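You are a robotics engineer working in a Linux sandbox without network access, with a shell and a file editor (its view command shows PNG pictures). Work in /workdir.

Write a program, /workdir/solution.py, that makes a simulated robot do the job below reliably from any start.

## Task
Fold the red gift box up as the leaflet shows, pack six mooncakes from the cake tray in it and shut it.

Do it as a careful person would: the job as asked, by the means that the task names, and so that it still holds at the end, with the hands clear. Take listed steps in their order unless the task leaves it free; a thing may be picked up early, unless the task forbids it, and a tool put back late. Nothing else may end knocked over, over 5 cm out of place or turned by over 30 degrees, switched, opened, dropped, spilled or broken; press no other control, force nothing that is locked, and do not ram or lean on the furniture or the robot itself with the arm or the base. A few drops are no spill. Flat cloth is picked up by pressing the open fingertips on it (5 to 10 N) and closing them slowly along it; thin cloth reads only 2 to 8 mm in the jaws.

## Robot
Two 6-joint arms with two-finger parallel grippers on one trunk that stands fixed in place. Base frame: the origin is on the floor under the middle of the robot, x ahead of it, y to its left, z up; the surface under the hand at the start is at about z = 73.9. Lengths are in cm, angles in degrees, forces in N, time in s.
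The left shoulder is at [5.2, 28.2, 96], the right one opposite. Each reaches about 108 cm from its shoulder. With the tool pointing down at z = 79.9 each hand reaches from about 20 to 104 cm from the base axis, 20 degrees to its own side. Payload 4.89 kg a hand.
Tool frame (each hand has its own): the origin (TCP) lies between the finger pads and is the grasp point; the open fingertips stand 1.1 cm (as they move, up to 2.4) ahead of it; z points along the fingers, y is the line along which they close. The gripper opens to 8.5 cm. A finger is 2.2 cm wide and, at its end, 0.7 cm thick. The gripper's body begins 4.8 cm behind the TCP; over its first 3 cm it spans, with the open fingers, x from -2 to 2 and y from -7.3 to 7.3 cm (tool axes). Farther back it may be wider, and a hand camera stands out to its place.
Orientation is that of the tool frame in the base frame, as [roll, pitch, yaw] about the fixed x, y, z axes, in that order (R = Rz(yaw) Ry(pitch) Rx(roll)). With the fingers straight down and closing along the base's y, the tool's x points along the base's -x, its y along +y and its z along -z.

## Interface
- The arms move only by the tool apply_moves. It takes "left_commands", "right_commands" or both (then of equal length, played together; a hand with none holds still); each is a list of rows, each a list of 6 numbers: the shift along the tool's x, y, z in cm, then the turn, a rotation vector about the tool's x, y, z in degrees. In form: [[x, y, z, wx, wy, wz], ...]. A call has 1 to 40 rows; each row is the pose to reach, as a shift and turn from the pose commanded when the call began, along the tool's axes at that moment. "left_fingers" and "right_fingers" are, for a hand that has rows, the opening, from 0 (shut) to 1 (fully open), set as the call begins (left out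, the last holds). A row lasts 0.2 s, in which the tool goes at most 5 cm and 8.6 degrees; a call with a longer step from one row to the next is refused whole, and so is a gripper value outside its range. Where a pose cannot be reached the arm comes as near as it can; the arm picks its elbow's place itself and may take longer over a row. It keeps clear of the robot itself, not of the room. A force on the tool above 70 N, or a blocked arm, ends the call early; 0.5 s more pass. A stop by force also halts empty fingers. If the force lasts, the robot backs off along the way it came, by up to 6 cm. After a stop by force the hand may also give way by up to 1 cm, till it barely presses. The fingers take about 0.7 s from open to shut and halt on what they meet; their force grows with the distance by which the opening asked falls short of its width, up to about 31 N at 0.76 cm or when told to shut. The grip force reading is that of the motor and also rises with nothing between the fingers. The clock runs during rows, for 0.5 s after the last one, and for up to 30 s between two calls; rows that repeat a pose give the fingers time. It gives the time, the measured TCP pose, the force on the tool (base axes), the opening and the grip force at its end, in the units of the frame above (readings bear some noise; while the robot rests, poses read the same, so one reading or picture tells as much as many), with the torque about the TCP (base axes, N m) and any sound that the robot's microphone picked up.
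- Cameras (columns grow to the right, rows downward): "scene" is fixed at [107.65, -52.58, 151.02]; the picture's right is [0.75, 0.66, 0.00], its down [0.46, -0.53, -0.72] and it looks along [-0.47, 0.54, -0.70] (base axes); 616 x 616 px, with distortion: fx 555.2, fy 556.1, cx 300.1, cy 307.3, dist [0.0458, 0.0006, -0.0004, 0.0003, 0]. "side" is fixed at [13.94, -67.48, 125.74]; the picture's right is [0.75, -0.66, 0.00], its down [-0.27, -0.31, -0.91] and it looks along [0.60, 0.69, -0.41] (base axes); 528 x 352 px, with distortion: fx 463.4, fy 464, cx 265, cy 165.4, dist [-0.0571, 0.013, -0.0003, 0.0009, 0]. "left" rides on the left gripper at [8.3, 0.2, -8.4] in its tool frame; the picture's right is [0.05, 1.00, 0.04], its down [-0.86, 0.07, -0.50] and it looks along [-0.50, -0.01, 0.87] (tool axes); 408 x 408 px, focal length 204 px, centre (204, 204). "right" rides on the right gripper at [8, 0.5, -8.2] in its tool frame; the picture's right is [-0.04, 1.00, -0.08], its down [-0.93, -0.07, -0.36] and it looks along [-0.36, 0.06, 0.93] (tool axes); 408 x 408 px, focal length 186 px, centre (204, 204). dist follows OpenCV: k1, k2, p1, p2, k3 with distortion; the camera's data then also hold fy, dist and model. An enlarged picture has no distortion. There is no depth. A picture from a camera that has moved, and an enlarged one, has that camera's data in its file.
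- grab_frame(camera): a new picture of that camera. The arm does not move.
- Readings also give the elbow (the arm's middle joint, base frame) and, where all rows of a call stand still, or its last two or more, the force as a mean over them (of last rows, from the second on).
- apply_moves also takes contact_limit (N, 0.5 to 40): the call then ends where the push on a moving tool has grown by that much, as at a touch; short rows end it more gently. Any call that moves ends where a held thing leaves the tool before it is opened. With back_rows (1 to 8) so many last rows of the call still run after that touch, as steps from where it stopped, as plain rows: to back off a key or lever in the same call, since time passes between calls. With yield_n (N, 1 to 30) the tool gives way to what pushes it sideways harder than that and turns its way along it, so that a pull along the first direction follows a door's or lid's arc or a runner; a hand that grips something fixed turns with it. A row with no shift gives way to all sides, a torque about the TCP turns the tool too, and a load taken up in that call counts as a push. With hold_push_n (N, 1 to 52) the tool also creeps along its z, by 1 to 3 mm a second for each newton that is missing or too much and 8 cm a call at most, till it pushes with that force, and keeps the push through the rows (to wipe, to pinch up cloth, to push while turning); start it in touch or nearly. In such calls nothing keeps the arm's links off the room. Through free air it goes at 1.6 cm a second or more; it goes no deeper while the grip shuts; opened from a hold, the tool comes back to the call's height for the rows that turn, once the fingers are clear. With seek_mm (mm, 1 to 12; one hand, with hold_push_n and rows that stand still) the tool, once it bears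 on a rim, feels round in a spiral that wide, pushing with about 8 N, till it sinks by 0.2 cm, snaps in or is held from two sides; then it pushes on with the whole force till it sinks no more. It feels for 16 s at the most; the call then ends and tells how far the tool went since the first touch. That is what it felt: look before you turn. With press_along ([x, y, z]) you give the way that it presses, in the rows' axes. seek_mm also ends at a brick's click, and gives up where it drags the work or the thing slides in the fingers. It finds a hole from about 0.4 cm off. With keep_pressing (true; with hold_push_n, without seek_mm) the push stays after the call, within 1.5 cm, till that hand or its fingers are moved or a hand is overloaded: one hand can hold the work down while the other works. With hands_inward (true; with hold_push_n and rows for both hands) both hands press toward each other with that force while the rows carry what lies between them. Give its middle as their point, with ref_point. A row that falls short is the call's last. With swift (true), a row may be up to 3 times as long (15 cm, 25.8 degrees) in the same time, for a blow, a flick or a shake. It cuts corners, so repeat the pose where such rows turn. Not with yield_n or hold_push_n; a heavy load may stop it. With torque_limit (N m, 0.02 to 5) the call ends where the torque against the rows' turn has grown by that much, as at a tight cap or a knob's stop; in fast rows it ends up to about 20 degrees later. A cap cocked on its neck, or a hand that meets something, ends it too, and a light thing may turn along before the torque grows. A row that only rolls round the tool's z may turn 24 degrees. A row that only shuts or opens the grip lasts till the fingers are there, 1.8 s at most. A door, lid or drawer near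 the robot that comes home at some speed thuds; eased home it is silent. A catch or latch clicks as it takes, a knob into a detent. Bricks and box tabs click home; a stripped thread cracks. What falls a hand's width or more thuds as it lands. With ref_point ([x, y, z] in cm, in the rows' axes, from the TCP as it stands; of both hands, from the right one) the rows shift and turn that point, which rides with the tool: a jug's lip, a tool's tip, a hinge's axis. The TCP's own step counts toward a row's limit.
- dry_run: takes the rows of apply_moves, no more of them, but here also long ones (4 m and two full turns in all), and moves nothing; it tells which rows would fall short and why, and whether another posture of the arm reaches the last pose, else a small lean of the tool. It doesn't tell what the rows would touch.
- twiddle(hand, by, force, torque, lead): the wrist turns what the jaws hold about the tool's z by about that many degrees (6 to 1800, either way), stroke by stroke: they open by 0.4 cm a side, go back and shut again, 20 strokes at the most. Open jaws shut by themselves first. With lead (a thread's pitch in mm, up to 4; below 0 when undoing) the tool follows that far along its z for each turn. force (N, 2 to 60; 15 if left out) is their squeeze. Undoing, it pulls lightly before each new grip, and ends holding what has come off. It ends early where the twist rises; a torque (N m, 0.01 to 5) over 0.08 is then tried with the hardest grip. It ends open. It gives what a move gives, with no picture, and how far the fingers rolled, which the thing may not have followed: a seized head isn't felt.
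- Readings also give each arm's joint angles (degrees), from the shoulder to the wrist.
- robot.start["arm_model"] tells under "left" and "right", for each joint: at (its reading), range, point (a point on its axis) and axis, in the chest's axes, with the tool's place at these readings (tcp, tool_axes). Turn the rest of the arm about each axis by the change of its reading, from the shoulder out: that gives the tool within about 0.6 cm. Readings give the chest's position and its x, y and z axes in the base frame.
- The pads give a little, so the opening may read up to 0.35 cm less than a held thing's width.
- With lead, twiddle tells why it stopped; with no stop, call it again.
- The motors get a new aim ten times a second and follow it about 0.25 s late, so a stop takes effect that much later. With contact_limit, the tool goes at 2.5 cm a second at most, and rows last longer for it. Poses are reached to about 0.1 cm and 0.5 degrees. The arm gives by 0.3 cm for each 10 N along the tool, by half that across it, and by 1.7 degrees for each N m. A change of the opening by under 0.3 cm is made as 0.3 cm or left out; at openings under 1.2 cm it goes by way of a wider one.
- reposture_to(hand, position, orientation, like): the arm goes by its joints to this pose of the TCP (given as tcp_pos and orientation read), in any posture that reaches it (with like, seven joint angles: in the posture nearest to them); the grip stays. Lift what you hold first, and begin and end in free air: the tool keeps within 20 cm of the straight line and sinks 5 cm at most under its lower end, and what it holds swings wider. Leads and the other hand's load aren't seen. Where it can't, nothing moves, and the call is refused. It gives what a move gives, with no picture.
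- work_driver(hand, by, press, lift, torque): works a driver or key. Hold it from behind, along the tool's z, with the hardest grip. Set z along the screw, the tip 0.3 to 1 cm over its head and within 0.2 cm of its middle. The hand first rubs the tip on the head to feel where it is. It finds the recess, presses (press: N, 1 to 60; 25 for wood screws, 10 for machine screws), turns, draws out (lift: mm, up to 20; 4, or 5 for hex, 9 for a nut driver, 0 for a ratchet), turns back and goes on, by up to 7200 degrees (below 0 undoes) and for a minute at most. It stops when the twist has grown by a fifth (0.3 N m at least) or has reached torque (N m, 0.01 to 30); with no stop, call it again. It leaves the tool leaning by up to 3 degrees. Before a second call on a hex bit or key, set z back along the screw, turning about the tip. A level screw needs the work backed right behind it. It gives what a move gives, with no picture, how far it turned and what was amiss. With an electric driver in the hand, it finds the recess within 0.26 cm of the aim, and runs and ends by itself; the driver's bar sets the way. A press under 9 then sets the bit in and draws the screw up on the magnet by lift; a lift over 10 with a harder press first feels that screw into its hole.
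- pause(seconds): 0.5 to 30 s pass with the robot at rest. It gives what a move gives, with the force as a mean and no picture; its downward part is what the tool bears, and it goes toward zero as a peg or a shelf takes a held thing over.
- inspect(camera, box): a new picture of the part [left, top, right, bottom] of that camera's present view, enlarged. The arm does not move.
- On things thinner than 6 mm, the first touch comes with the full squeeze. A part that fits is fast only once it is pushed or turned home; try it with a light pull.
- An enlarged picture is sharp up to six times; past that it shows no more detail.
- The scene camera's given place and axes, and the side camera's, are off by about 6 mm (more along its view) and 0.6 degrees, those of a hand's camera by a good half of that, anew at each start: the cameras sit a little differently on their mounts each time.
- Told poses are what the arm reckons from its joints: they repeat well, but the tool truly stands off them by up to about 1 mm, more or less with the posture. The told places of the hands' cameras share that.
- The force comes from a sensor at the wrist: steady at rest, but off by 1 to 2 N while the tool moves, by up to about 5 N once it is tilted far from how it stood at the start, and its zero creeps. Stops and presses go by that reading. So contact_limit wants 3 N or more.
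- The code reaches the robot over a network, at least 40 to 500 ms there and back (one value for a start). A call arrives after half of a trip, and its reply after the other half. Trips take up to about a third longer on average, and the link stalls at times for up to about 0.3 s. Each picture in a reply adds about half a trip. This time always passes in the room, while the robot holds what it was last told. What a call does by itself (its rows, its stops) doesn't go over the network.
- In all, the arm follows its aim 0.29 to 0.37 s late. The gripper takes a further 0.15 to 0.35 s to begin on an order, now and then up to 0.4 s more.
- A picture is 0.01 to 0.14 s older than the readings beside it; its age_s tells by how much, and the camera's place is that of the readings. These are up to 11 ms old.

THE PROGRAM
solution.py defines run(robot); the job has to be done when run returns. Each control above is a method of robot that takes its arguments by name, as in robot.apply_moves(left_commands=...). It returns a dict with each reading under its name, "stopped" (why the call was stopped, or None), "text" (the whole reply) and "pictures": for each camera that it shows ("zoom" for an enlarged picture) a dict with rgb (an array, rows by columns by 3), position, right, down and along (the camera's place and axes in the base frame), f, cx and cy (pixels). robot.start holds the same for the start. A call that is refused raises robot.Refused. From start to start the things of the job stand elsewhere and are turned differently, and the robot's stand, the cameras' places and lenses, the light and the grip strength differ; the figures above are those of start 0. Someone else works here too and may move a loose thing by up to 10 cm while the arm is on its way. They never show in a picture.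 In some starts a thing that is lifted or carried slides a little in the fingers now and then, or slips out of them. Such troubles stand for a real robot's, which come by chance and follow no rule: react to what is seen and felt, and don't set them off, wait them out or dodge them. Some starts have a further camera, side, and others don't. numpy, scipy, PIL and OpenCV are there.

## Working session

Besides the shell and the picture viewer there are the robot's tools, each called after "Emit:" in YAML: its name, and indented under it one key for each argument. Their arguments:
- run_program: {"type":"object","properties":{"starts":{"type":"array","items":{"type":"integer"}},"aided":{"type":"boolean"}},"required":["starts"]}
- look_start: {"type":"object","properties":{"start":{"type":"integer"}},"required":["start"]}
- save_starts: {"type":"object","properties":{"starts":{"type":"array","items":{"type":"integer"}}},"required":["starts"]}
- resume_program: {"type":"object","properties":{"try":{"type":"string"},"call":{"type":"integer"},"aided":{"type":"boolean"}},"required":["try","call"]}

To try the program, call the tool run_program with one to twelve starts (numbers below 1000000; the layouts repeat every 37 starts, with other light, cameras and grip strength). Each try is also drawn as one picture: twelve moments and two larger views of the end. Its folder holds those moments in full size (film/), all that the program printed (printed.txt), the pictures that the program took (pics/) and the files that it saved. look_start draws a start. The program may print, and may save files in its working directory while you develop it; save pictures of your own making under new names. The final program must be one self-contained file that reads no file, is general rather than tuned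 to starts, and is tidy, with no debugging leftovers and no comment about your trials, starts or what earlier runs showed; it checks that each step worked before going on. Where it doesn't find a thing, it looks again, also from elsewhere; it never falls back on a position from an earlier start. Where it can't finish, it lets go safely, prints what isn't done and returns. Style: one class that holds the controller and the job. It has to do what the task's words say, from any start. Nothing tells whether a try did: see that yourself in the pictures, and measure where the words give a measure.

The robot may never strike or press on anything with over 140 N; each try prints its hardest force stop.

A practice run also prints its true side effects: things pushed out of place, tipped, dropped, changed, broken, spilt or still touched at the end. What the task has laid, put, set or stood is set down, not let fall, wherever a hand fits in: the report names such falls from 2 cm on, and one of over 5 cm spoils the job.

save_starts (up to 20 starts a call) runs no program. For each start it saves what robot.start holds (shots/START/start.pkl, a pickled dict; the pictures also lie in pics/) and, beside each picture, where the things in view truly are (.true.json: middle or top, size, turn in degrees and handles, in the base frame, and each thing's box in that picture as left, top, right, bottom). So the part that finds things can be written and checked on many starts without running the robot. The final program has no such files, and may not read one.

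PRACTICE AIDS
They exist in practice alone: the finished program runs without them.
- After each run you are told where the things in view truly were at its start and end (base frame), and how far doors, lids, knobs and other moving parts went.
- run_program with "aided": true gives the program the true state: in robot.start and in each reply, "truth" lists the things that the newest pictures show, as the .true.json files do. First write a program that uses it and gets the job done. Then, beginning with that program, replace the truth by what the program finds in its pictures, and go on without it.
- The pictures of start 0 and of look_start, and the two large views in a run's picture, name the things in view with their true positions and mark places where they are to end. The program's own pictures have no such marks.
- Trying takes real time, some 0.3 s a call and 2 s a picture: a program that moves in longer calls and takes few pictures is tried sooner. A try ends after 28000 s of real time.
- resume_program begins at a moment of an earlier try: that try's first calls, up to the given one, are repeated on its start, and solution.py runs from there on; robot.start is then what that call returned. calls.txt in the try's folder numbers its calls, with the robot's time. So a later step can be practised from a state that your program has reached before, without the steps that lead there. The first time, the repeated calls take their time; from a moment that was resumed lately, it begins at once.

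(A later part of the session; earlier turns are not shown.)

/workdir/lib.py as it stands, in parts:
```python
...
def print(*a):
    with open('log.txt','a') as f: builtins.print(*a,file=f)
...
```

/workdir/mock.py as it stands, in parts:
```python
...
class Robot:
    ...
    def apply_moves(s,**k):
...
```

Emit:
resume_program:
  try: "038_start17"
  call: 294

```text
start 17: the program ran to its end; ended at 632 s after 84 calls; force stops 0; side effects: mc cake broken; picture: runs/046_start17/film.png
truly, at the start (base frame, cm): red gift box middle [77.1, 18.6, 75.0], turned 19.0 degrees; mooncake middle [82.7, -20.5, 76.6], turned -81.0 degrees; red gift box inside top [77.0, 18.7, 75.1], turned 19.0 degrees; mooncake middle [88.5, -16.0, 76.6], turned -1.0 degrees; mooncake middle [93.2, -23.8, 76.6], turned 174.0 degrees; mooncake middle [77.3, -19.0, 76.6], turned 31.0 degrees; mooncake middle [77.8, -29.0, 76.6], turned 48.0 degrees; mooncake middle [83.8, -27.2, 76.6], turned -88.0 degrees; red gift box left back ear middle [62.4, 24.0, 75.0], turned to 0.0 degrees (shut 90.0, open 0.0); red gift box left side middle [65.5, 14.7, 75.0], turned to 0.0 degrees (shut 90.0, open 0.0); red gift box left lid wing middle [60.1, 33.6, 75.0], turned to 0.0 degrees (shut 90.0, open 0.0); red gift box left front ear middle [68.7, 5.4, 75.0], turned to -0.0 degrees (shut 90.0, open 0.0); red gift box back wall middle [73.9, 27.9, 75.0], turned to -0.0 degrees (shut 90.0, open 0.0); red gift box lid middle [70.9, 36.9, 75.0], turned to -0.0 degrees (shut 90.0, open 0.0); cake tray middle [84.2, -21.8, 75.4], turned -70.0 degrees; red gift box lid flap middle [68.0, 45.5, 75.0], turned to 0.0 degrees (shut 90.0, open 0.0)
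truly, at the end (base frame, cm): red gift box middle [72.7, 9.6, 75.0], turned 8.0 degrees; mooncake middle [77.7, 13.1, 76.4], turned 46.0 degrees; red gift box inside top [72.7, 9.7, 75.1], turned 8.0 degrees; mooncake middle [78.4, 7.6, 76.4], turned -1.0 degrees; mooncake middle [72.3, 12.4, 76.4], turned -81.0 degrees; mooncake middle [73.0, 6.8, 76.4], turned -88.0 degrees; mooncake middle [77.7, -28.9, 76.6], turned 47.0 degrees; mooncake middle [93.2, -23.8, 76.6], turned 174.0 degrees; cake tray middle [84.2, -21.8, 75.4], turned -70.0 degrees; red gift box lid flap middle [69.3, 33.7, 86.1], turned to 48.4 degrees (shut 90.0, open 0.0); red gift box left lid wing middle [61.2, 25.3, 82.6], turned to 90.7 degrees (shut 90.0, open 0.0); red gift box lid middle [70.2, 27.3, 80.7], turned to -0.5 degrees (shut 90.0, open 0.0); red gift box right lid wing middle [79.4, 27.9, 82.6], turned to 90.9 degrees (shut 90.0, open 0.0); red gift box left back ear middle [65.0, 15.5, 77.6], turned to 91.9 degrees (shut 90.0, open 0.0); red gift box front wall middle [73.7, 2.5, 77.6], turned to 89.5 degrees (shut 90.0, open 0.0); red gift box wall top middle [73.7, 2.7, 80.2], turned to 90.5 degrees (shut 90.0, open 0.0)
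truly, parts that move: red gift box left back ear turns from 90 (shut) to 0 (open) degrees: 0 at the start, 0 to 91.9 on the way, 91.9 at the end; red gift box left side turns from 90 (shut) to 0 (open) degrees: 0 at the start, 0 to 0 on the way, 0 at the end; red gift box left lid wing turns from 90 (shut) to 0 (open) degrees: 0 at the start, 0 to 90.7 on the way, 90.7 at the end; red gift box left front ear turns from 90 (shut) to 0 (open) degrees: -0 at the start, -0 to -0 on the way, -0 at the end; red gift box back wall turns from 90 (shut) to 0 (open) degrees: -0 at the start, -0 to -0 on the way, -0 at the end; red gift box lid turns from 90 (shut) to 0 (open) degrees: -0 at the start, -0.5 to -0 on the way, -0.5 at the end; red gift box lid flap turns from 90 (shut) to 0 (open) degrees: 0 at the start, 0 to 48.4 on the way, 48.4 at the end; red gift box right lid wing turns from 90 (shut) to 0 (open) degrees: 90.9 at the start, 90.9 to 90.9 on the way, 90.9 at the end
['4.81/0.2', '4.48/0.1', '4.81/0.0', '4.41/0.0', '4.67/0.0', '4.31/1.0', '4.64/0.1', '4.24/3.8']
4.5 4.24/3.8 4.24/4.4 4.2/0.1STOP 4.2/0.1 4.2/0.1 4.2/0.0 4.2/0.1 4.2/0.0 4.2/0.1 4.2/0.0
4.8 4.2/0.1 4.2/0.1 4.2/0.0 4.2/0.1 4.2/0.0 4.2/0.0 4.2/0.0 4.2/0.1 4.2/0.0 4.2/0.1
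5.35 4.2/0.0 4.2/0.0 4.2/0.0 4.2/0.0 4.2/0.1 4.2/0.0 4.2/0.2 4.2/0.1 4.2/0.0 4.2/0.0
0.1 4.2/0.0
-0.1 4.2/0.0
0.1 4.2/0.1
-0.1 4.2/0.1
0.2 4.2/0.0
-0.2 4.2/0.0
0.3 4.2/0.1
-0.3 4.2/0.0
```

```bash
cd /workdir && python - <<'E'
import re,glob
for d in sorted(glob.glob('runs/0[23]*_start*')):
    try: L=open(d+'/log.txt').read(); M=open(d+'/moves.txt').read().split('\n')
    except: continue
    who={}
    for l in M:
        m=re.match(r' m (\d+) (\w+) .* w([\d.]+)/([\d.-]+)$',l)
        if m: who[int(m[1])]=(m[2],m[3],m[4])
    for n in re.findall(r'STOP (\d+) .*left the tool',L):
        k=min(x for x in who if x>=int(n))
        if 'cake' in who[k][0]: print(d,n,who[k])
E
grep -E " (pick_cake|lay_cake) " runs/037_start2/moves.txt | sed -E 's/ l\[.*\] w[0-9.]+\/[0-9.-]+ r/ r/' | cut -c1-140 | sed -n 13,24p; grep -E " (pick_cake|lay_cake) " runs/030_start10/moves.txt | sed -E 's/ l\[.*\] w[0-9.]+\/[0-9.-]+ r/ r/' | cut -c1-140 | sed -n 12,34p
```

```text
runs/029_start0 301 ('pick_cake', '4.64', '0.9')
runs/029_start5 301 ('pick_cake', '4.41', '1.7')
runs/030_start10 343 ('pick_cake', '4.07', '0.2')
runs/030_start10 368 ('pick_cake', '4.24', '0.0')
runs/030_start10 386 ('pick_cake', '4.0', '0.4')
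runs/030_start12 393 ('pick_cake', '4.16', '1.6')
runs/030_start12 396 ('pick_cake', '4.11', '3.3')
runs/037_start13 239 ('pick_cake', '4.5', '0.1')
runs/037_start13 291 ('pick_cake', '4.28', '0.9')
runs/037_start2 289 ('pick_cake', '4.06', '0.0')
runs/037_start7 265 ('pick_cake', '4.31', '2.8')
runs/037_start7 266 ('pick_cake', '4.31', '2.8')
runs/037_start7 293 ('pick_cake', '4.31', '2.4')
runs/038_start1 299 ('pick_cake', '4.43', '2.9')
runs/038_start11 308 ('pick_cake', '4.27', '2.3')
runs/038_start15 244 ('pick_cake', '4.2', '1.5')
runs/038_start15 305 ('pick_cake', '4.0', '2.3')
runs/038_start17 295 ('pick_cake', '4.28', '0.1')
runs/038_start18 294 ('pick_cake', '4.45', '2.4')
runs/038_start3 255 ('pick_cake', '4.25', '2.6')
runs/038_start3 286 ('pick_cake', '4.37', '2.0')
runs/038_start4 336 ('pick_cake', '4.44', '0.8')
 m 288 pick_cake r[ 1.8 -21.2 1.1] F[-1. -0. -0.] w4.51/0.0
 m 290 pick_cake r[ 1.8 -21.2 1.1] F[-1. -0. -1.] w4.06/0.0
 m 291 pick_cake r[ 1.8 -21.1 1.1] F[-1. -0. -1.] w4.42/0.0
 m 292 pick_cake r[ 1.8 -21.1 1.1] F[-1. -0. -1.] w4.0/3.1
 m 293 lay_cake r[0.1 2.8 2. ] F[-1. -1. -1.] w4.0/2.9
 m 294 lay_cake r[0. 2.8 0.9] F[-1. -0. 0.] w4.0/3.3
 m 295 lay_cake r[0. 2.8 0.9] F[-1. -0. -0.] w4.8/0.0
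 m 302 pick_cake r[ -5.8 -25.4 1.1] F[-1. -0. -0.] w5.41/0.0
 m 303 pick_cake r[ -5.8 -25.4 1.1] F[-2. -1. -0.] w4.29/5.4
 m 304 lay_cake r[ 0. -2.6 2.1] F[-1. -0. -1.] w4.29/5.5
 m 305 lay_cake r[-0. -2.6 0.9] F[-2. -0. 1.] w4.29/4.6
 m 306 lay_cake r[-0. -2.6 0.8] F[-2. -0. 0.] w5.06/0.1
 m 360 lay_cake r[ 5.4 -2.6 0.9] F[-1. 0. 1.] w5.04/0.1
 m 367 pick_cake r[ 10.4 -30.2 1.2] F[-0. 0. 1.] w5.36/0.1
 m 369 pick_cake r[ 10.4 -30.2 1.1] F[-1. 0. 1.] w4.24/0.0
 m 370 pick_cake r[ 10.4 -30.1 1.1] F[-1. 0. 1.] w4.52/0.1
 m 371 pick_cake r[ 10.4 -30.1 1.1] F[-1. 0. 1.] w4.0/1.1
 m 372 pick_cake r[ 10.4 -30.1 1.1] F[-1. 0. 1.] w4.28/0.1
 m 373 pick_cake r[ 10.4 -30.1 1.1] F[-1. 0. 1.] w3.92/3.6
 m 374 lay_cake r[-0. 2.8 2. ] F[-1. 1. 0.] w3.92/3.2
 m 375 lay_cake r[-0. 2.8 1. ] F[-0. 0. 1.] w3.92/3.6
 m 376 lay_cake r[-0. 2.8 1. ] F[-0. 1. 1.] w4.68/0.1
 m 383 pick_cake r[ 4.6 -32.9 1.1] F[-1. 0. 1.] w5.28/0.1
 m 384 pick_cake r[ 4.6 -32.9 1.2] F[-1. 0. 1.] w4.16/1.7
 m 385 pick_cake r[ 4.6 -32.9 1.2] F[-1. 0. 1.] w4.44/0.2
 m 387 pick_cake r[ 4.6 -32.9 1.1] F[-0. 0. 1.] w4.0/0.4
 m 388 pick_cake r[ 4.6 -32.9 1.1] F[-1. 0. 1.] w4.33/0.0
 m 389 pick_cake r[ 4.6 -32.9 1.1] F[-1. 0. 1.] w3.92/2.9
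 m 390 lay_cake r[-0. -2.6 2.1] F[-1. 0. 0.] w3.92/2.4
 m 391 lay_cake r[-0. -2.6 0.9] F[-1. 0. 2.] w3.92/2.9
 m 392 lay_cake r[-0. -2.6 0.9] F[-1. 0. 1.] w4.8/0.1
 m 399 pick_cake r[ 14.1 -36.2 1.1] F[-1. 0. 0.] w5.28/0.0
 m 400 pick_cake r[ 14.1 -36.2 1.1] F[-1. 0. 1.] w4.2/2.6
 m 401 lay_cake r[-5.4 2.8 2. ] F[-1. 0. 1.] w4.2/2.7
 m 402 lay_cake r[-5.4 2.8 0.9] F[-1. 0. 2.] w4.2/2.7
```

```bash
cd /workdir && ls runs/044_start17/pics; python -c "
from PIL import Image
import glob
f=sorted(glob.glob('runs/044_start17/pics/*right.png'))
a=Image.open(f[0]).resize((700,700),Image.LANCZOS); b=Image.open(f[-1]).resize((700,700),Image.LANCZOS)
m=Image.new('RGB',(1400,700)); m.paste(a,(0,0)); m.paste(b,(700,0)); m.save('v/m.png')"
```

```text
341_right.json
341_right.png
352_right.json
352_right.png
```

```bash
cd /workdir && cat > solution.py <<'E'
def run(robot):
    def fmt(r): return f"{r['right_gripper_width']}/{r['right_finger_force']}" + ('STOP' if r['stopped'] else '')
    def jaw(w, n=3):
        return fmt(robot.apply_moves(right_commands=[[0]*6]*n, right_fingers=w/8.5))
    print([jaw(w) for w in (4.8, 4.45, 4.75, 4.35, 4.65)])
    for w, n in ((4.25, 20), (4.22, 30), (4.19, 40)):
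        out = []
        for _ in range(n):
            jaw(4.65, 1); out.append(jaw(w))
        print(w, *out)
    jaw(4.65, 1); print(jaw(4.25))
    rows = [[0,0,-2.5*k,0,0,0] for k in (1,2,3,3)] + [[0,2.5*k,-7.5,0,0,0] for k in (1,2,3,3,2,1,0,0)] + [[2.5*k,0,-7.5,0,0,7*k] for k in (1,2,3,3,2,1,0,0)] + [[0,0,-z,0,0,0] for z in (5,2.5,1,1,1)]
    r = robot.apply_moves(right_commands=rows); print(fmt(r), r['right_mean force'])
E
```

```text
(no output)
```

Emit:
resume_program:
  try: "038_start17"
  call: 294

```text
start 17: the program ran to its end; ended at 790 s after 188 calls; force stops 0; side effects: none; picture: runs/047_start17/film.png
truly, at the start (base frame, cm): red gift box middle [77.1, 18.6, 75.0], turned 19.0 degrees; mooncake middle [82.7, -20.5, 76.6], turned -81.0 degrees; red gift box inside top [77.0, 18.7, 75.1], turned 19.0 degrees; mooncake middle [88.5, -16.0, 76.6], turned -1.0 degrees; mooncake middle [93.2, -23.8, 76.6], turned 174.0 degrees; mooncake middle [77.3, -19.0, 76.6], turned 31.0 degrees; mooncake middle [77.8, -29.0, 76.6], turned 48.0 degrees; mooncake middle [83.8, -27.2, 76.6], turned -88.0 degrees; red gift box left back ear middle [62.4, 24.0, 75.0], turned to 0.0 degrees (shut 90.0, open 0.0); red gift box left side middle [65.5, 14.7, 75.0], turned to 0.0 degrees (shut 90.0, open 0.0); red gift box left lid wing middle [60.1, 33.6, 75.0], turned to 0.0 degrees (shut 90.0, open 0.0); red gift box left front ear middle [68.7, 5.4, 75.0], turned to -0.0 degrees (shut 90.0, open 0.0); red gift box back wall middle [73.9, 27.9, 75.0], turned to -0.0 degrees (shut 90.0, open 0.0); red gift box lid middle [70.9, 36.9, 75.0], turned to -0.0 degrees (shut 90.0, open 0.0); cake tray middle [84.2, -21.8, 75.4], turned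 -70.0 degrees; red gift box lid flap middle [68.0, 45.5, 75.0], turned to 0.0 degrees (shut 90.0, open 0.0)
truly, at the end (base frame, cm): red gift box middle [72.7, 9.6, 75.0], turned 8.0 degrees; mooncake middle [77.7, 13.1, 76.4], turned 46.0 degrees; red gift box inside top [72.7, 9.7, 75.1], turned 8.0 degrees; mooncake middle [78.4, 7.6, 76.4], turned -1.0 degrees; mooncake middle [72.3, 12.4, 76.4], turned -81.0 degrees; mooncake middle [73.0, 6.8, 76.4], turned -88.0 degrees; mooncake middle [77.7, -29.0, 76.6], turned 47.0 degrees; mooncake middle [93.2, -23.8, 76.6], turned 174.0 degrees; cake tray middle [84.2, -21.8, 75.4], turned -70.0 degrees; red gift box lid flap middle [69.3, 33.7, 86.1], turned to 48.4 degrees (shut 90.0, open 0.0); red gift box left lid wing middle [61.2, 25.3, 82.6], turned to 90.7 degrees (shut 90.0, open 0.0); red gift box lid middle [70.2, 27.3, 80.7], turned to -0.5 degrees (shut 90.0, open 0.0); red gift box right lid wing middle [79.4, 27.9, 82.6], turned to 90.9 degrees (shut 90.0, open 0.0); red gift box left back ear middle [65.0, 15.5, 77.6], turned to 91.9 degrees (shut 90.0, open 0.0); red gift box front wall middle [73.7, 2.5, 77.6], turned to 89.5 degrees (shut 90.0, open 0.0); red gift box wall top middle [73.7, 2.7, 80.2], turned to 90.5 degrees (shut 90.0, open 0.0)
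truly, parts that move: red gift box left back ear turns from 90 (shut) to 0 (open) degrees: 0 at the start, 0 to 91.9 on the way, 91.9 at the end; red gift box left side turns from 90 (shut) to 0 (open) degrees: 0 at the start, 0 to 0 on the way, 0 at the end; red gift box left lid wing turns from 90 (shut) to 0 (open) degrees: 0 at the start, 0 to 90.7 on the way, 90.7 at the end; red gift box left front ear turns from 90 (shut) to 0 (open) degrees: -0 at the start, -0 to -0 on the way, -0 at the end; red gift box back wall turns from 90 (shut) to 0 (open) degrees: -0 at the start, -0 to -0 on the way, -0 at the end; red gift box lid turns from 90 (shut) to 0 (open) degrees: -0 at the start, -0.5 to -0 on the way, -0.5 at the end; red gift box lid flap turns from 90 (shut) to 0 (open) degrees: 0 at the start, 0 to 48.4 on the way, 48.4 at the end; red gift box right lid wing turns from 90 (shut) to 0 (open) degrees: 90.9 at the start, 90.9 to 90.9 on the way, 90.9 at the end
['4.81/0.2', '4.48/0.1', '4.81/0.0', '4.41/0.0', '4.67/0.0']
4.25 4.31/0.9 4.31/1.9 4.31/1.3 4.35/0.8 4.31/1.9 4.31/1.2 4.28/2.2 4.31/1.3 4.31/1.0 4.31/2.6 4.31/1.4 4.31/0.4 4.31/2.0 4.31/1.4 4.35/1.1 4.31/2.2 4.31/0.8 4.35/1.2 4.31/1.7 4.31/1.3
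4.22 4.28/2.7 4.28/0.1STOP 4.28/0.0 4.28/0.0 4.28/0.1 4.28/0.0 4.28/0.1 4.28/0.0 4.28/0.1 4.28/0.1 4.28/0.0 4.28/0.0 4.28/0.1 4.28/0.0 4.28/0.1 4.28/0.1 4.28/0.1 4.28/0.0 4.28/0.0 4.28/0.0 4.28/0.0 4.28/0.1 4.28/0.1 4.28/0.0 4.28/0.0 4.28/0.1 4.28/0.1 4.28/0.1 4.28/0.0 4.28/0.0
4.19 4.16/0.1 4.16/0.1 4.16/0.1 4.16/0.1 4.16/0.1 4.16/0.0 4.16/0.0 4.16/0.2 4.16/0.1 4.16/0.1 4.16/0.0 4.16/0.1 4.16/0.0 4.16/0.1 4.16/0.1 4.16/0.0 4.16/0.2 4.16/0.1 4.16/0.0 4.16/0.0 4.16/0.1 4.16/0.0 4.16/0.0 4.16/0.0 4.16/0.0 4.16/0.1 4.16/0.1 4.16/0.1 4.16/0.1 4.16/0.0 4.16/0.1 4.16/0.1 4.16/0.0 4.16/0.2 4.16/0.1 4.16/0.0 4.16/0.0 4.16/0.0 4.16/0.0 4.16/0.1
4.28/0.1
4.28/0.1 [0.36, 0.33, -0.57]
```

```bash
cd /workdir && cat > solution.py <<'E'
import numpy as np
def run(robot):
    def jaw(w, n=3):
        return robot.apply_moves(right_commands=[[0]*6]*n, right_fingers=w/8.5)['right_gripper_width']
    robot.apply_moves(right_commands=[[0,0,-2,0,0,0],[0,0,-4,0,0,0],[0,0,-4,0,0,0]])
    ws = np.arange(4.10, 4.355, 0.01).round(2)
    print(' '*9, *[f'{w:.2f}' for w in ws])
    for start, n, order in ((4.75, 1, 1), (4.75, 3, -1), (5.35, 3, 1)):
        out = {}
        for w in ws[::order]:
            jaw(start, n); out[w] = jaw(w)
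        print(start, n, f'{order:2d}', *[f'{out[w]:.2f}' for w in ws])
E
```

```text
(no output)
```

Emit:
resume_program:
  try: "038_start17"
  call: 294

```text
start 17: the program ran to its end; ended at 751 s after 157 calls; force stops 0; side effects: none; picture: runs/048_start17/film.png
truly, at the start (base frame, cm): red gift box middle [77.1, 18.6, 75.0], turned 19.0 degrees; mooncake middle [82.7, -20.5, 76.6], turned -81.0 degrees; red gift box inside top [77.0, 18.7, 75.1], turned 19.0 degrees; mooncake middle [88.5, -16.0, 76.6], turned -1.0 degrees; mooncake middle [93.2, -23.8, 76.6], turned 174.0 degrees; mooncake middle [77.3, -19.0, 76.6], turned 31.0 degrees; mooncake middle [77.8, -29.0, 76.6], turned 48.0 degrees; mooncake middle [83.8, -27.2, 76.6], turned -88.0 degrees; red gift box left back ear middle [62.4, 24.0, 75.0], turned to 0.0 degrees (shut 90.0, open 0.0); red gift box left side middle [65.5, 14.7, 75.0], turned to 0.0 degrees (shut 90.0, open 0.0); red gift box left lid wing middle [60.1, 33.6, 75.0], turned to 0.0 degrees (shut 90.0, open 0.0); red gift box left front ear middle [68.7, 5.4, 75.0], turned to -0.0 degrees (shut 90.0, open 0.0); red gift box back wall middle [73.9, 27.9, 75.0], turned to -0.0 degrees (shut 90.0, open 0.0); red gift box lid middle [70.9, 36.9, 75.0], turned to -0.0 degrees (shut 90.0, open 0.0); cake tray middle [84.2, -21.8, 75.4], turned -70.0 degrees; red gift box lid flap middle [68.0, 45.5, 75.0], turned to 0.0 degrees (shut 90.0, open 0.0)
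truly, at the end (base frame, cm): red gift box middle [72.7, 9.6, 75.0], turned 8.0 degrees; mooncake middle [77.7, 13.1, 76.4], turned 46.0 degrees; red gift box inside top [72.7, 9.7, 75.1], turned 8.0 degrees; mooncake middle [78.4, 7.6, 76.4], turned -1.0 degrees; mooncake middle [72.3, 12.4, 76.4], turned -81.0 degrees; mooncake middle [73.0, 6.8, 76.4], turned -88.0 degrees; mooncake middle [77.8, -29.0, 76.6], turned 48.0 degrees; mooncake middle [93.2, -23.8, 76.6], turned 174.0 degrees; cake tray middle [84.2, -21.8, 75.4], turned -70.0 degrees; red gift box lid flap middle [69.3, 33.7, 86.1], turned to 48.4 degrees (shut 90.0, open 0.0); red gift box left lid wing middle [61.2, 25.3, 82.6], turned to 90.7 degrees (shut 90.0, open 0.0); red gift box lid middle [70.2, 27.3, 80.7], turned to -0.5 degrees (shut 90.0, open 0.0); red gift box right lid wing middle [79.4, 27.9, 82.6], turned to 90.9 degrees (shut 90.0, open 0.0); red gift box left back ear middle [65.0, 15.5, 77.6], turned to 91.9 degrees (shut 90.0, open 0.0); red gift box wall top middle [73.7, 2.7, 80.2], turned to 90.5 degrees (shut 90.0, open 0.0); red gift box front wall middle [73.7, 2.5, 77.6], turned to 89.5 degrees (shut 90.0, open 0.0)
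truly, parts that move: red gift box left back ear turns from 90 (shut) to 0 (open) degrees: 0 at the start, 0 to 91.9 on the way, 91.9 at the end; red gift box left side turns from 90 (shut) to 0 (open) degrees: 0 at the start, 0 to 0 on the way, 0 at the end; red gift box left lid wing turns from 90 (shut) to 0 (open) degrees: 0 at the start, 0 to 90.7 on the way, 90.7 at the end; red gift box left front ear turns from 90 (shut) to 0 (open) degrees: -0 at the start, -0 to -0 on the way, -0 at the end; red gift box back wall turns from 90 (shut) to 0 (open) degrees: -0 at the start, -0 to -0 on the way, -0 at the end; red gift box lid turns from 90 (shut) to 0 (open) degrees: -0 at the start, -0.5 to -0 on the way, -0.5 at the end; red gift box lid flap turns from 90 (shut) to 0 (open) degrees: 0 at the start, 0 to 48.4 on the way, 48.4 at the end; red gift box right lid wing turns from 90 (shut) to 0 (open) degrees: 90.9 at the start, 90.9 to 90.9 on the way, 90.9 at the end
          4.10 4.11 4.12 4.13 4.14 4.15 4.16 4.17 4.18 4.19 4.20 4.21 4.22 4.23 4.24 4.25 4.26 4.27 4.28 4.29 4.30 4.31 4.32 4.33 4.34 4.35
4.75 1  1 4.08 4.08 4.08 4.08 4.20 4.20 4.20 4.20 4.20 4.20 4.20 4.20 4.20 4.20 4.28 4.28 4.28 4.28 4.28 4.28 4.28 4.28 4.28 4.28 4.41 4.41
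4.75 3 -1 4.08 4.08 4.08 4.08 4.20 4.20 4.20 4.20 4.20 4.20 4.20 4.20 4.20 4.20 4.28 4.28 4.28 4.28 4.28 4.28 4.28 4.28 4.28 4.28 4.41 4.41
5.35 3  1 4.08 4.08 4.08 4.08 4.20 4.20 4.20 4.20 4.20 4.20 4.20 4.20 4.20 4.28 4.28 4.28 4.28 4.28 4.28 4.28 4.28 4.28 4.28 4.28 4.41 4.41
```

```bash
cd /workdir && cat > solution.py <<'E'
import numpy as np
def run(robot):
    def fmt(r): return f"{r['right_gripper_width']}/{r['right_finger_force']}" + ('STOP' if r['stopped'] else '')
    def jaw(w, n=3):
        return robot.apply_moves(right_commands=[[0]*6]*n, right_fingers=w/8.5)
    rng = np.random.default_rng(0)
    for k in range(30):
        out = []
        for o in 4.15 + rng.uniform(-0.02, 0.02) + np.arange(0.25, -0.4, -0.035):
            r = jaw(o); out.append(fmt(r))
            if r['right_finger_force'] > 1.2: break
            jaw(o + 0.4, 2)
        rows = [[0,0,-2.5*j,0,0,0] for j in (1,2,2)] + [[0,2.5*j,-5,0,0,5*j] for j in (1,2,2,1,0,0)] + [[0,0,-z,0,0,0] for z in (2.5,1,1,1)]
        r = robot.apply_moves(right_commands=rows); print(round(o, 2), *out, '| carried', fmt(r), r['right_mean force'][2])
        if r['stopped']: return
        robot.apply_moves(right_commands=[[0,0,z,0,0,0] for z in (0.25,0.5,0.75,1,1)])
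        jaw(5.4)
        robot.apply_moves(right_commands=[[0,0,0,0,0,4 * (1 if k % 10 < 5 else -1)]]*2)
E
```

```text
(no output)
```

Emit:
resume_program:
  try: "038_start17"
  call: 294

```text
start 17: the program ran to its end; ended at 1207 s after 420 calls; force stops 0; side effects: none; picture: runs/049_start17/film.png
truly, at the start (base frame, cm): red gift box middle [77.1, 18.6, 75.0], turned 19.0 degrees; mooncake middle [82.7, -20.5, 76.6], turned -81.0 degrees; red gift box inside top [77.0, 18.7, 75.1], turned 19.0 degrees; mooncake middle [88.5, -16.0, 76.6], turned -1.0 degrees; mooncake middle [93.2, -23.8, 76.6], turned 174.0 degrees; mooncake middle [77.3, -19.0, 76.6], turned 31.0 degrees; mooncake middle [77.8, -29.0, 76.6], turned 48.0 degrees; mooncake middle [83.8, -27.2, 76.6], turned -88.0 degrees; red gift box left back ear middle [62.4, 24.0, 75.0], turned to 0.0 degrees (shut 90.0, open 0.0); red gift box left side middle [65.5, 14.7, 75.0], turned to 0.0 degrees (shut 90.0, open 0.0); red gift box left lid wing middle [60.1, 33.6, 75.0], turned to 0.0 degrees (shut 90.0, open 0.0); red gift box left front ear middle [68.7, 5.4, 75.0], turned to -0.0 degrees (shut 90.0, open 0.0); red gift box back wall middle [73.9, 27.9, 75.0], turned to -0.0 degrees (shut 90.0, open 0.0); red gift box lid middle [70.9, 36.9, 75.0], turned to -0.0 degrees (shut 90.0, open 0.0); cake tray middle [84.2, -21.8, 75.4], turned -70.0 degrees; red gift box lid flap middle [68.0, 45.5, 75.0], turned to 0.0 degrees (shut 90.0, open 0.0)
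truly, at the end (base frame, cm): red gift box middle [72.7, 9.6, 75.0], turned 8.0 degrees; mooncake middle [77.7, 13.1, 76.4], turned 46.0 degrees; red gift box inside top [72.7, 9.7, 75.1], turned 8.0 degrees; mooncake middle [78.4, 7.6, 76.4], turned -1.0 degrees; mooncake middle [72.3, 12.4, 76.4], turned -81.0 degrees; mooncake middle [73.0, 6.8, 76.4], turned -88.0 degrees; mooncake middle [77.7, -28.9, 76.6], turned 49.0 degrees; mooncake middle [93.2, -23.8, 76.6], turned 174.0 degrees; cake tray middle [84.2, -21.8, 75.4], turned -70.0 degrees; red gift box lid flap middle [69.3, 33.7, 86.1], turned to 48.4 degrees (shut 90.0, open 0.0); red gift box left lid wing middle [61.2, 25.3, 82.6], turned to 90.7 degrees (shut 90.0, open 0.0); red gift box lid middle [70.2, 27.3, 80.7], turned to -0.5 degrees (shut 90.0, open 0.0); red gift box right lid wing middle [79.4, 27.9, 82.6], turned to 90.9 degrees (shut 90.0, open 0.0); red gift box left back ear middle [65.0, 15.5, 77.6], turned to 91.9 degrees (shut 90.0, open 0.0); red gift box front wall middle [73.7, 2.5, 77.6], turned to 89.5 degrees (shut 90.0, open 0.0); red gift box wall top middle [73.7, 2.7, 80.2], turned to 90.5 degrees (shut 90.0, open 0.0)
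truly, parts that move: red gift box left back ear turns from 90 (shut) to 0 (open) degrees: 0 at the start, 0 to 91.9 on the way, 91.9 at the end; red gift box left side turns from 90 (shut) to 0 (open) degrees: 0 at the start, 0 to 0 on the way, 0 at the end; red gift box left lid wing turns from 90 (shut) to 0 (open) degrees: 0 at the start, 0 to 90.7 on the way, 90.7 at the end; red gift box left front ear turns from 90 (shut) to 0 (open) degrees: -0 at the start, -0 to -0 on the way, -0 at the end; red gift box back wall turns from 90 (shut) to 0 (open) degrees: -0 at the start, -0 to -0 on the way, -0 at the end; red gift box lid turns from 90 (shut) to 0 (open) degrees: -0 at the start, -0.5 to -0 on the way, -0.5 at the end; red gift box lid flap turns from 90 (shut) to 0 (open) degrees: 0 at the start, 0 to 48.4 on the way, 48.4 at the end; red gift box right lid wing turns from 90 (shut) to 0 (open) degrees: 90.9 at the start, 90.9 to 90.9 on the way, 90.9 at the end
4.23 4.41/0.2 4.41/0.0 4.41/0.0 4.31/0.9 4.35/0.5 4.31/1.6 | carried 4.31/2.0 -0.8
4.25 4.41/0.0 4.41/0.1 4.35/0.9 4.35/1.0 4.31/2.2 | carried 4.31/1.6 -1.05
4.31 4.41/0.2 4.41/0.1 4.35/1.7 | carried 4.31/1.2 -0.96
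4.28 4.45/0.1 4.35/0.2 4.35/0.4 4.31/1.7 | carried 4.31/1.2 -0.62
4.2 4.41/0.1 4.41/0.0 4.41/0.0 4.31/0.2 4.28/0.2 4.31/0.1 4.24/1.6 | carried 4.24/1.7 -0.91
4.17 4.45/0.1 4.45/0.0 4.31/0.1 4.31/0.1 4.24/0.3 4.24/0.0 4.24/0.0 4.2/1.7 | carried 4.2/1.4 -0.83
4.23 4.41/0.1 4.41/0.1 4.41/0.1 4.31/0.4 4.31/0.5 4.24/1.6 | carried 4.24/2.0 -0.84
4.2 4.45/0.0 4.35/0.0 4.35/0.1 4.35/0.0 4.31/0.8 4.31/0.9 4.28/1.9 | carried 4.28/2.2 -0.63
4.3 4.45/0.1 4.41/0.4 4.41/0.4 4.31/1.6 | carried 4.31/1.7 -0.51
4.28 4.41/0.1 4.41/0.0 4.35/1.0 4.35/0.7 4.31/1.9 | carried 4.31/1.8 -1.09
4.24 4.41/0.0 4.41/0.1 4.41/0.0 4.35/0.9 4.35/0.7 4.31/2.0 | carried 4.31/1.7 -1.24
4.31 4.41/0.0 4.41/0.0 4.35/1.4 | carried 4.35/1.5 -0.89
4.27 4.45/0.1 4.45/0.1 4.35/0.7 4.35/0.5 4.31/1.6 | carried 4.31/1.4 -0.98
4.24 4.41/0.2 4.41/0.0 4.31/0.7 4.35/0.7 4.28/1.8 | carried 4.28/1.6 -0.89
4.23 4.35/0.1 4.35/0.1 4.35/0.2 4.31/1.0 4.31/0.3 4.24/1.8 | carried 4.24/1.7 -1.18
4.18 4.45/0.0 4.35/0.0 4.35/0.0 4.35/0.0 4.24/0.0 4.24/0.1 4.2/1.4 | carried 4.2/1.7 -1.05
4.24 4.41/0.1 4.41/0.1 4.41/0.0 4.31/0.9 4.31/0.4 4.28/1.5 | carried 4.24/1.6 -0.83
4.23 4.45/0.1 4.35/0.4 4.35/0.2 4.31/1.2 4.31/1.0 4.28/1.9 | carried 4.28/1.8 -0.98
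4.32 4.41/0.6 4.41/0.3 4.31/1.5 | carried 4.31/1.2 -0.93
4.33 4.41/0.0 4.41/0.0 4.35/1.4 | carried 4.35/1.0 -0.68
4.24 4.35/0.8 4.35/0.5 4.35/0.6 4.31/1.2 4.28/2.8 | carried 4.28/2.2 -1.02
4.31 4.41/0.7 4.41/0.1 4.35/1.5 | carried 4.31/1.5 -0.73
4.23 4.45/0.0 4.45/0.1 4.35/1.2 4.35/0.5 4.31/1.2 4.28/2.8 | carried 4.28/2.9 -1.06
4.2 4.48/0.1 4.35/0.1 4.35/0.2 4.35/0.1 4.31/0.9 4.31/0.5 4.28/2.2 | carried 4.28/2.1 -0.97
4.16 4.48/0.1 4.35/0.1 4.35/0.1 4.35/0.0 4.28/0.5 4.28/0.4 4.24/1.1 4.2/2.5 | carried 4.2/2.6 -1.12
4.15 4.41/0.0 4.41/0.1 4.28/0.1 4.28/0.1 4.28/0.0 4.24/0.8 4.24/1.0 4.2/1.5 | carried 4.2/1.5 -1.09
4.21 4.48/0.0 4.35/0.0 4.35/0.1 4.35/0.0 4.31/0.3 4.31/0.5 4.24/1.8 | carried 4.24/1.5 -1.5
4.21 4.45/0.1 4.45/0.0 4.35/0.3 4.35/0.2 4.31/1.2 4.31/1.1 4.28/1.7 | carried 4.28/1.8 -0.86
4.3 4.45/0.1 4.35/0.7 4.35/0.3 4.31/1.8 | carried 4.31/1.4 -1.02
4.27 4.41/0.0 4.41/0.1 4.35/1.0 4.35/0.6 4.31/2.1 | carried 4.31/2.2 -1.05
```

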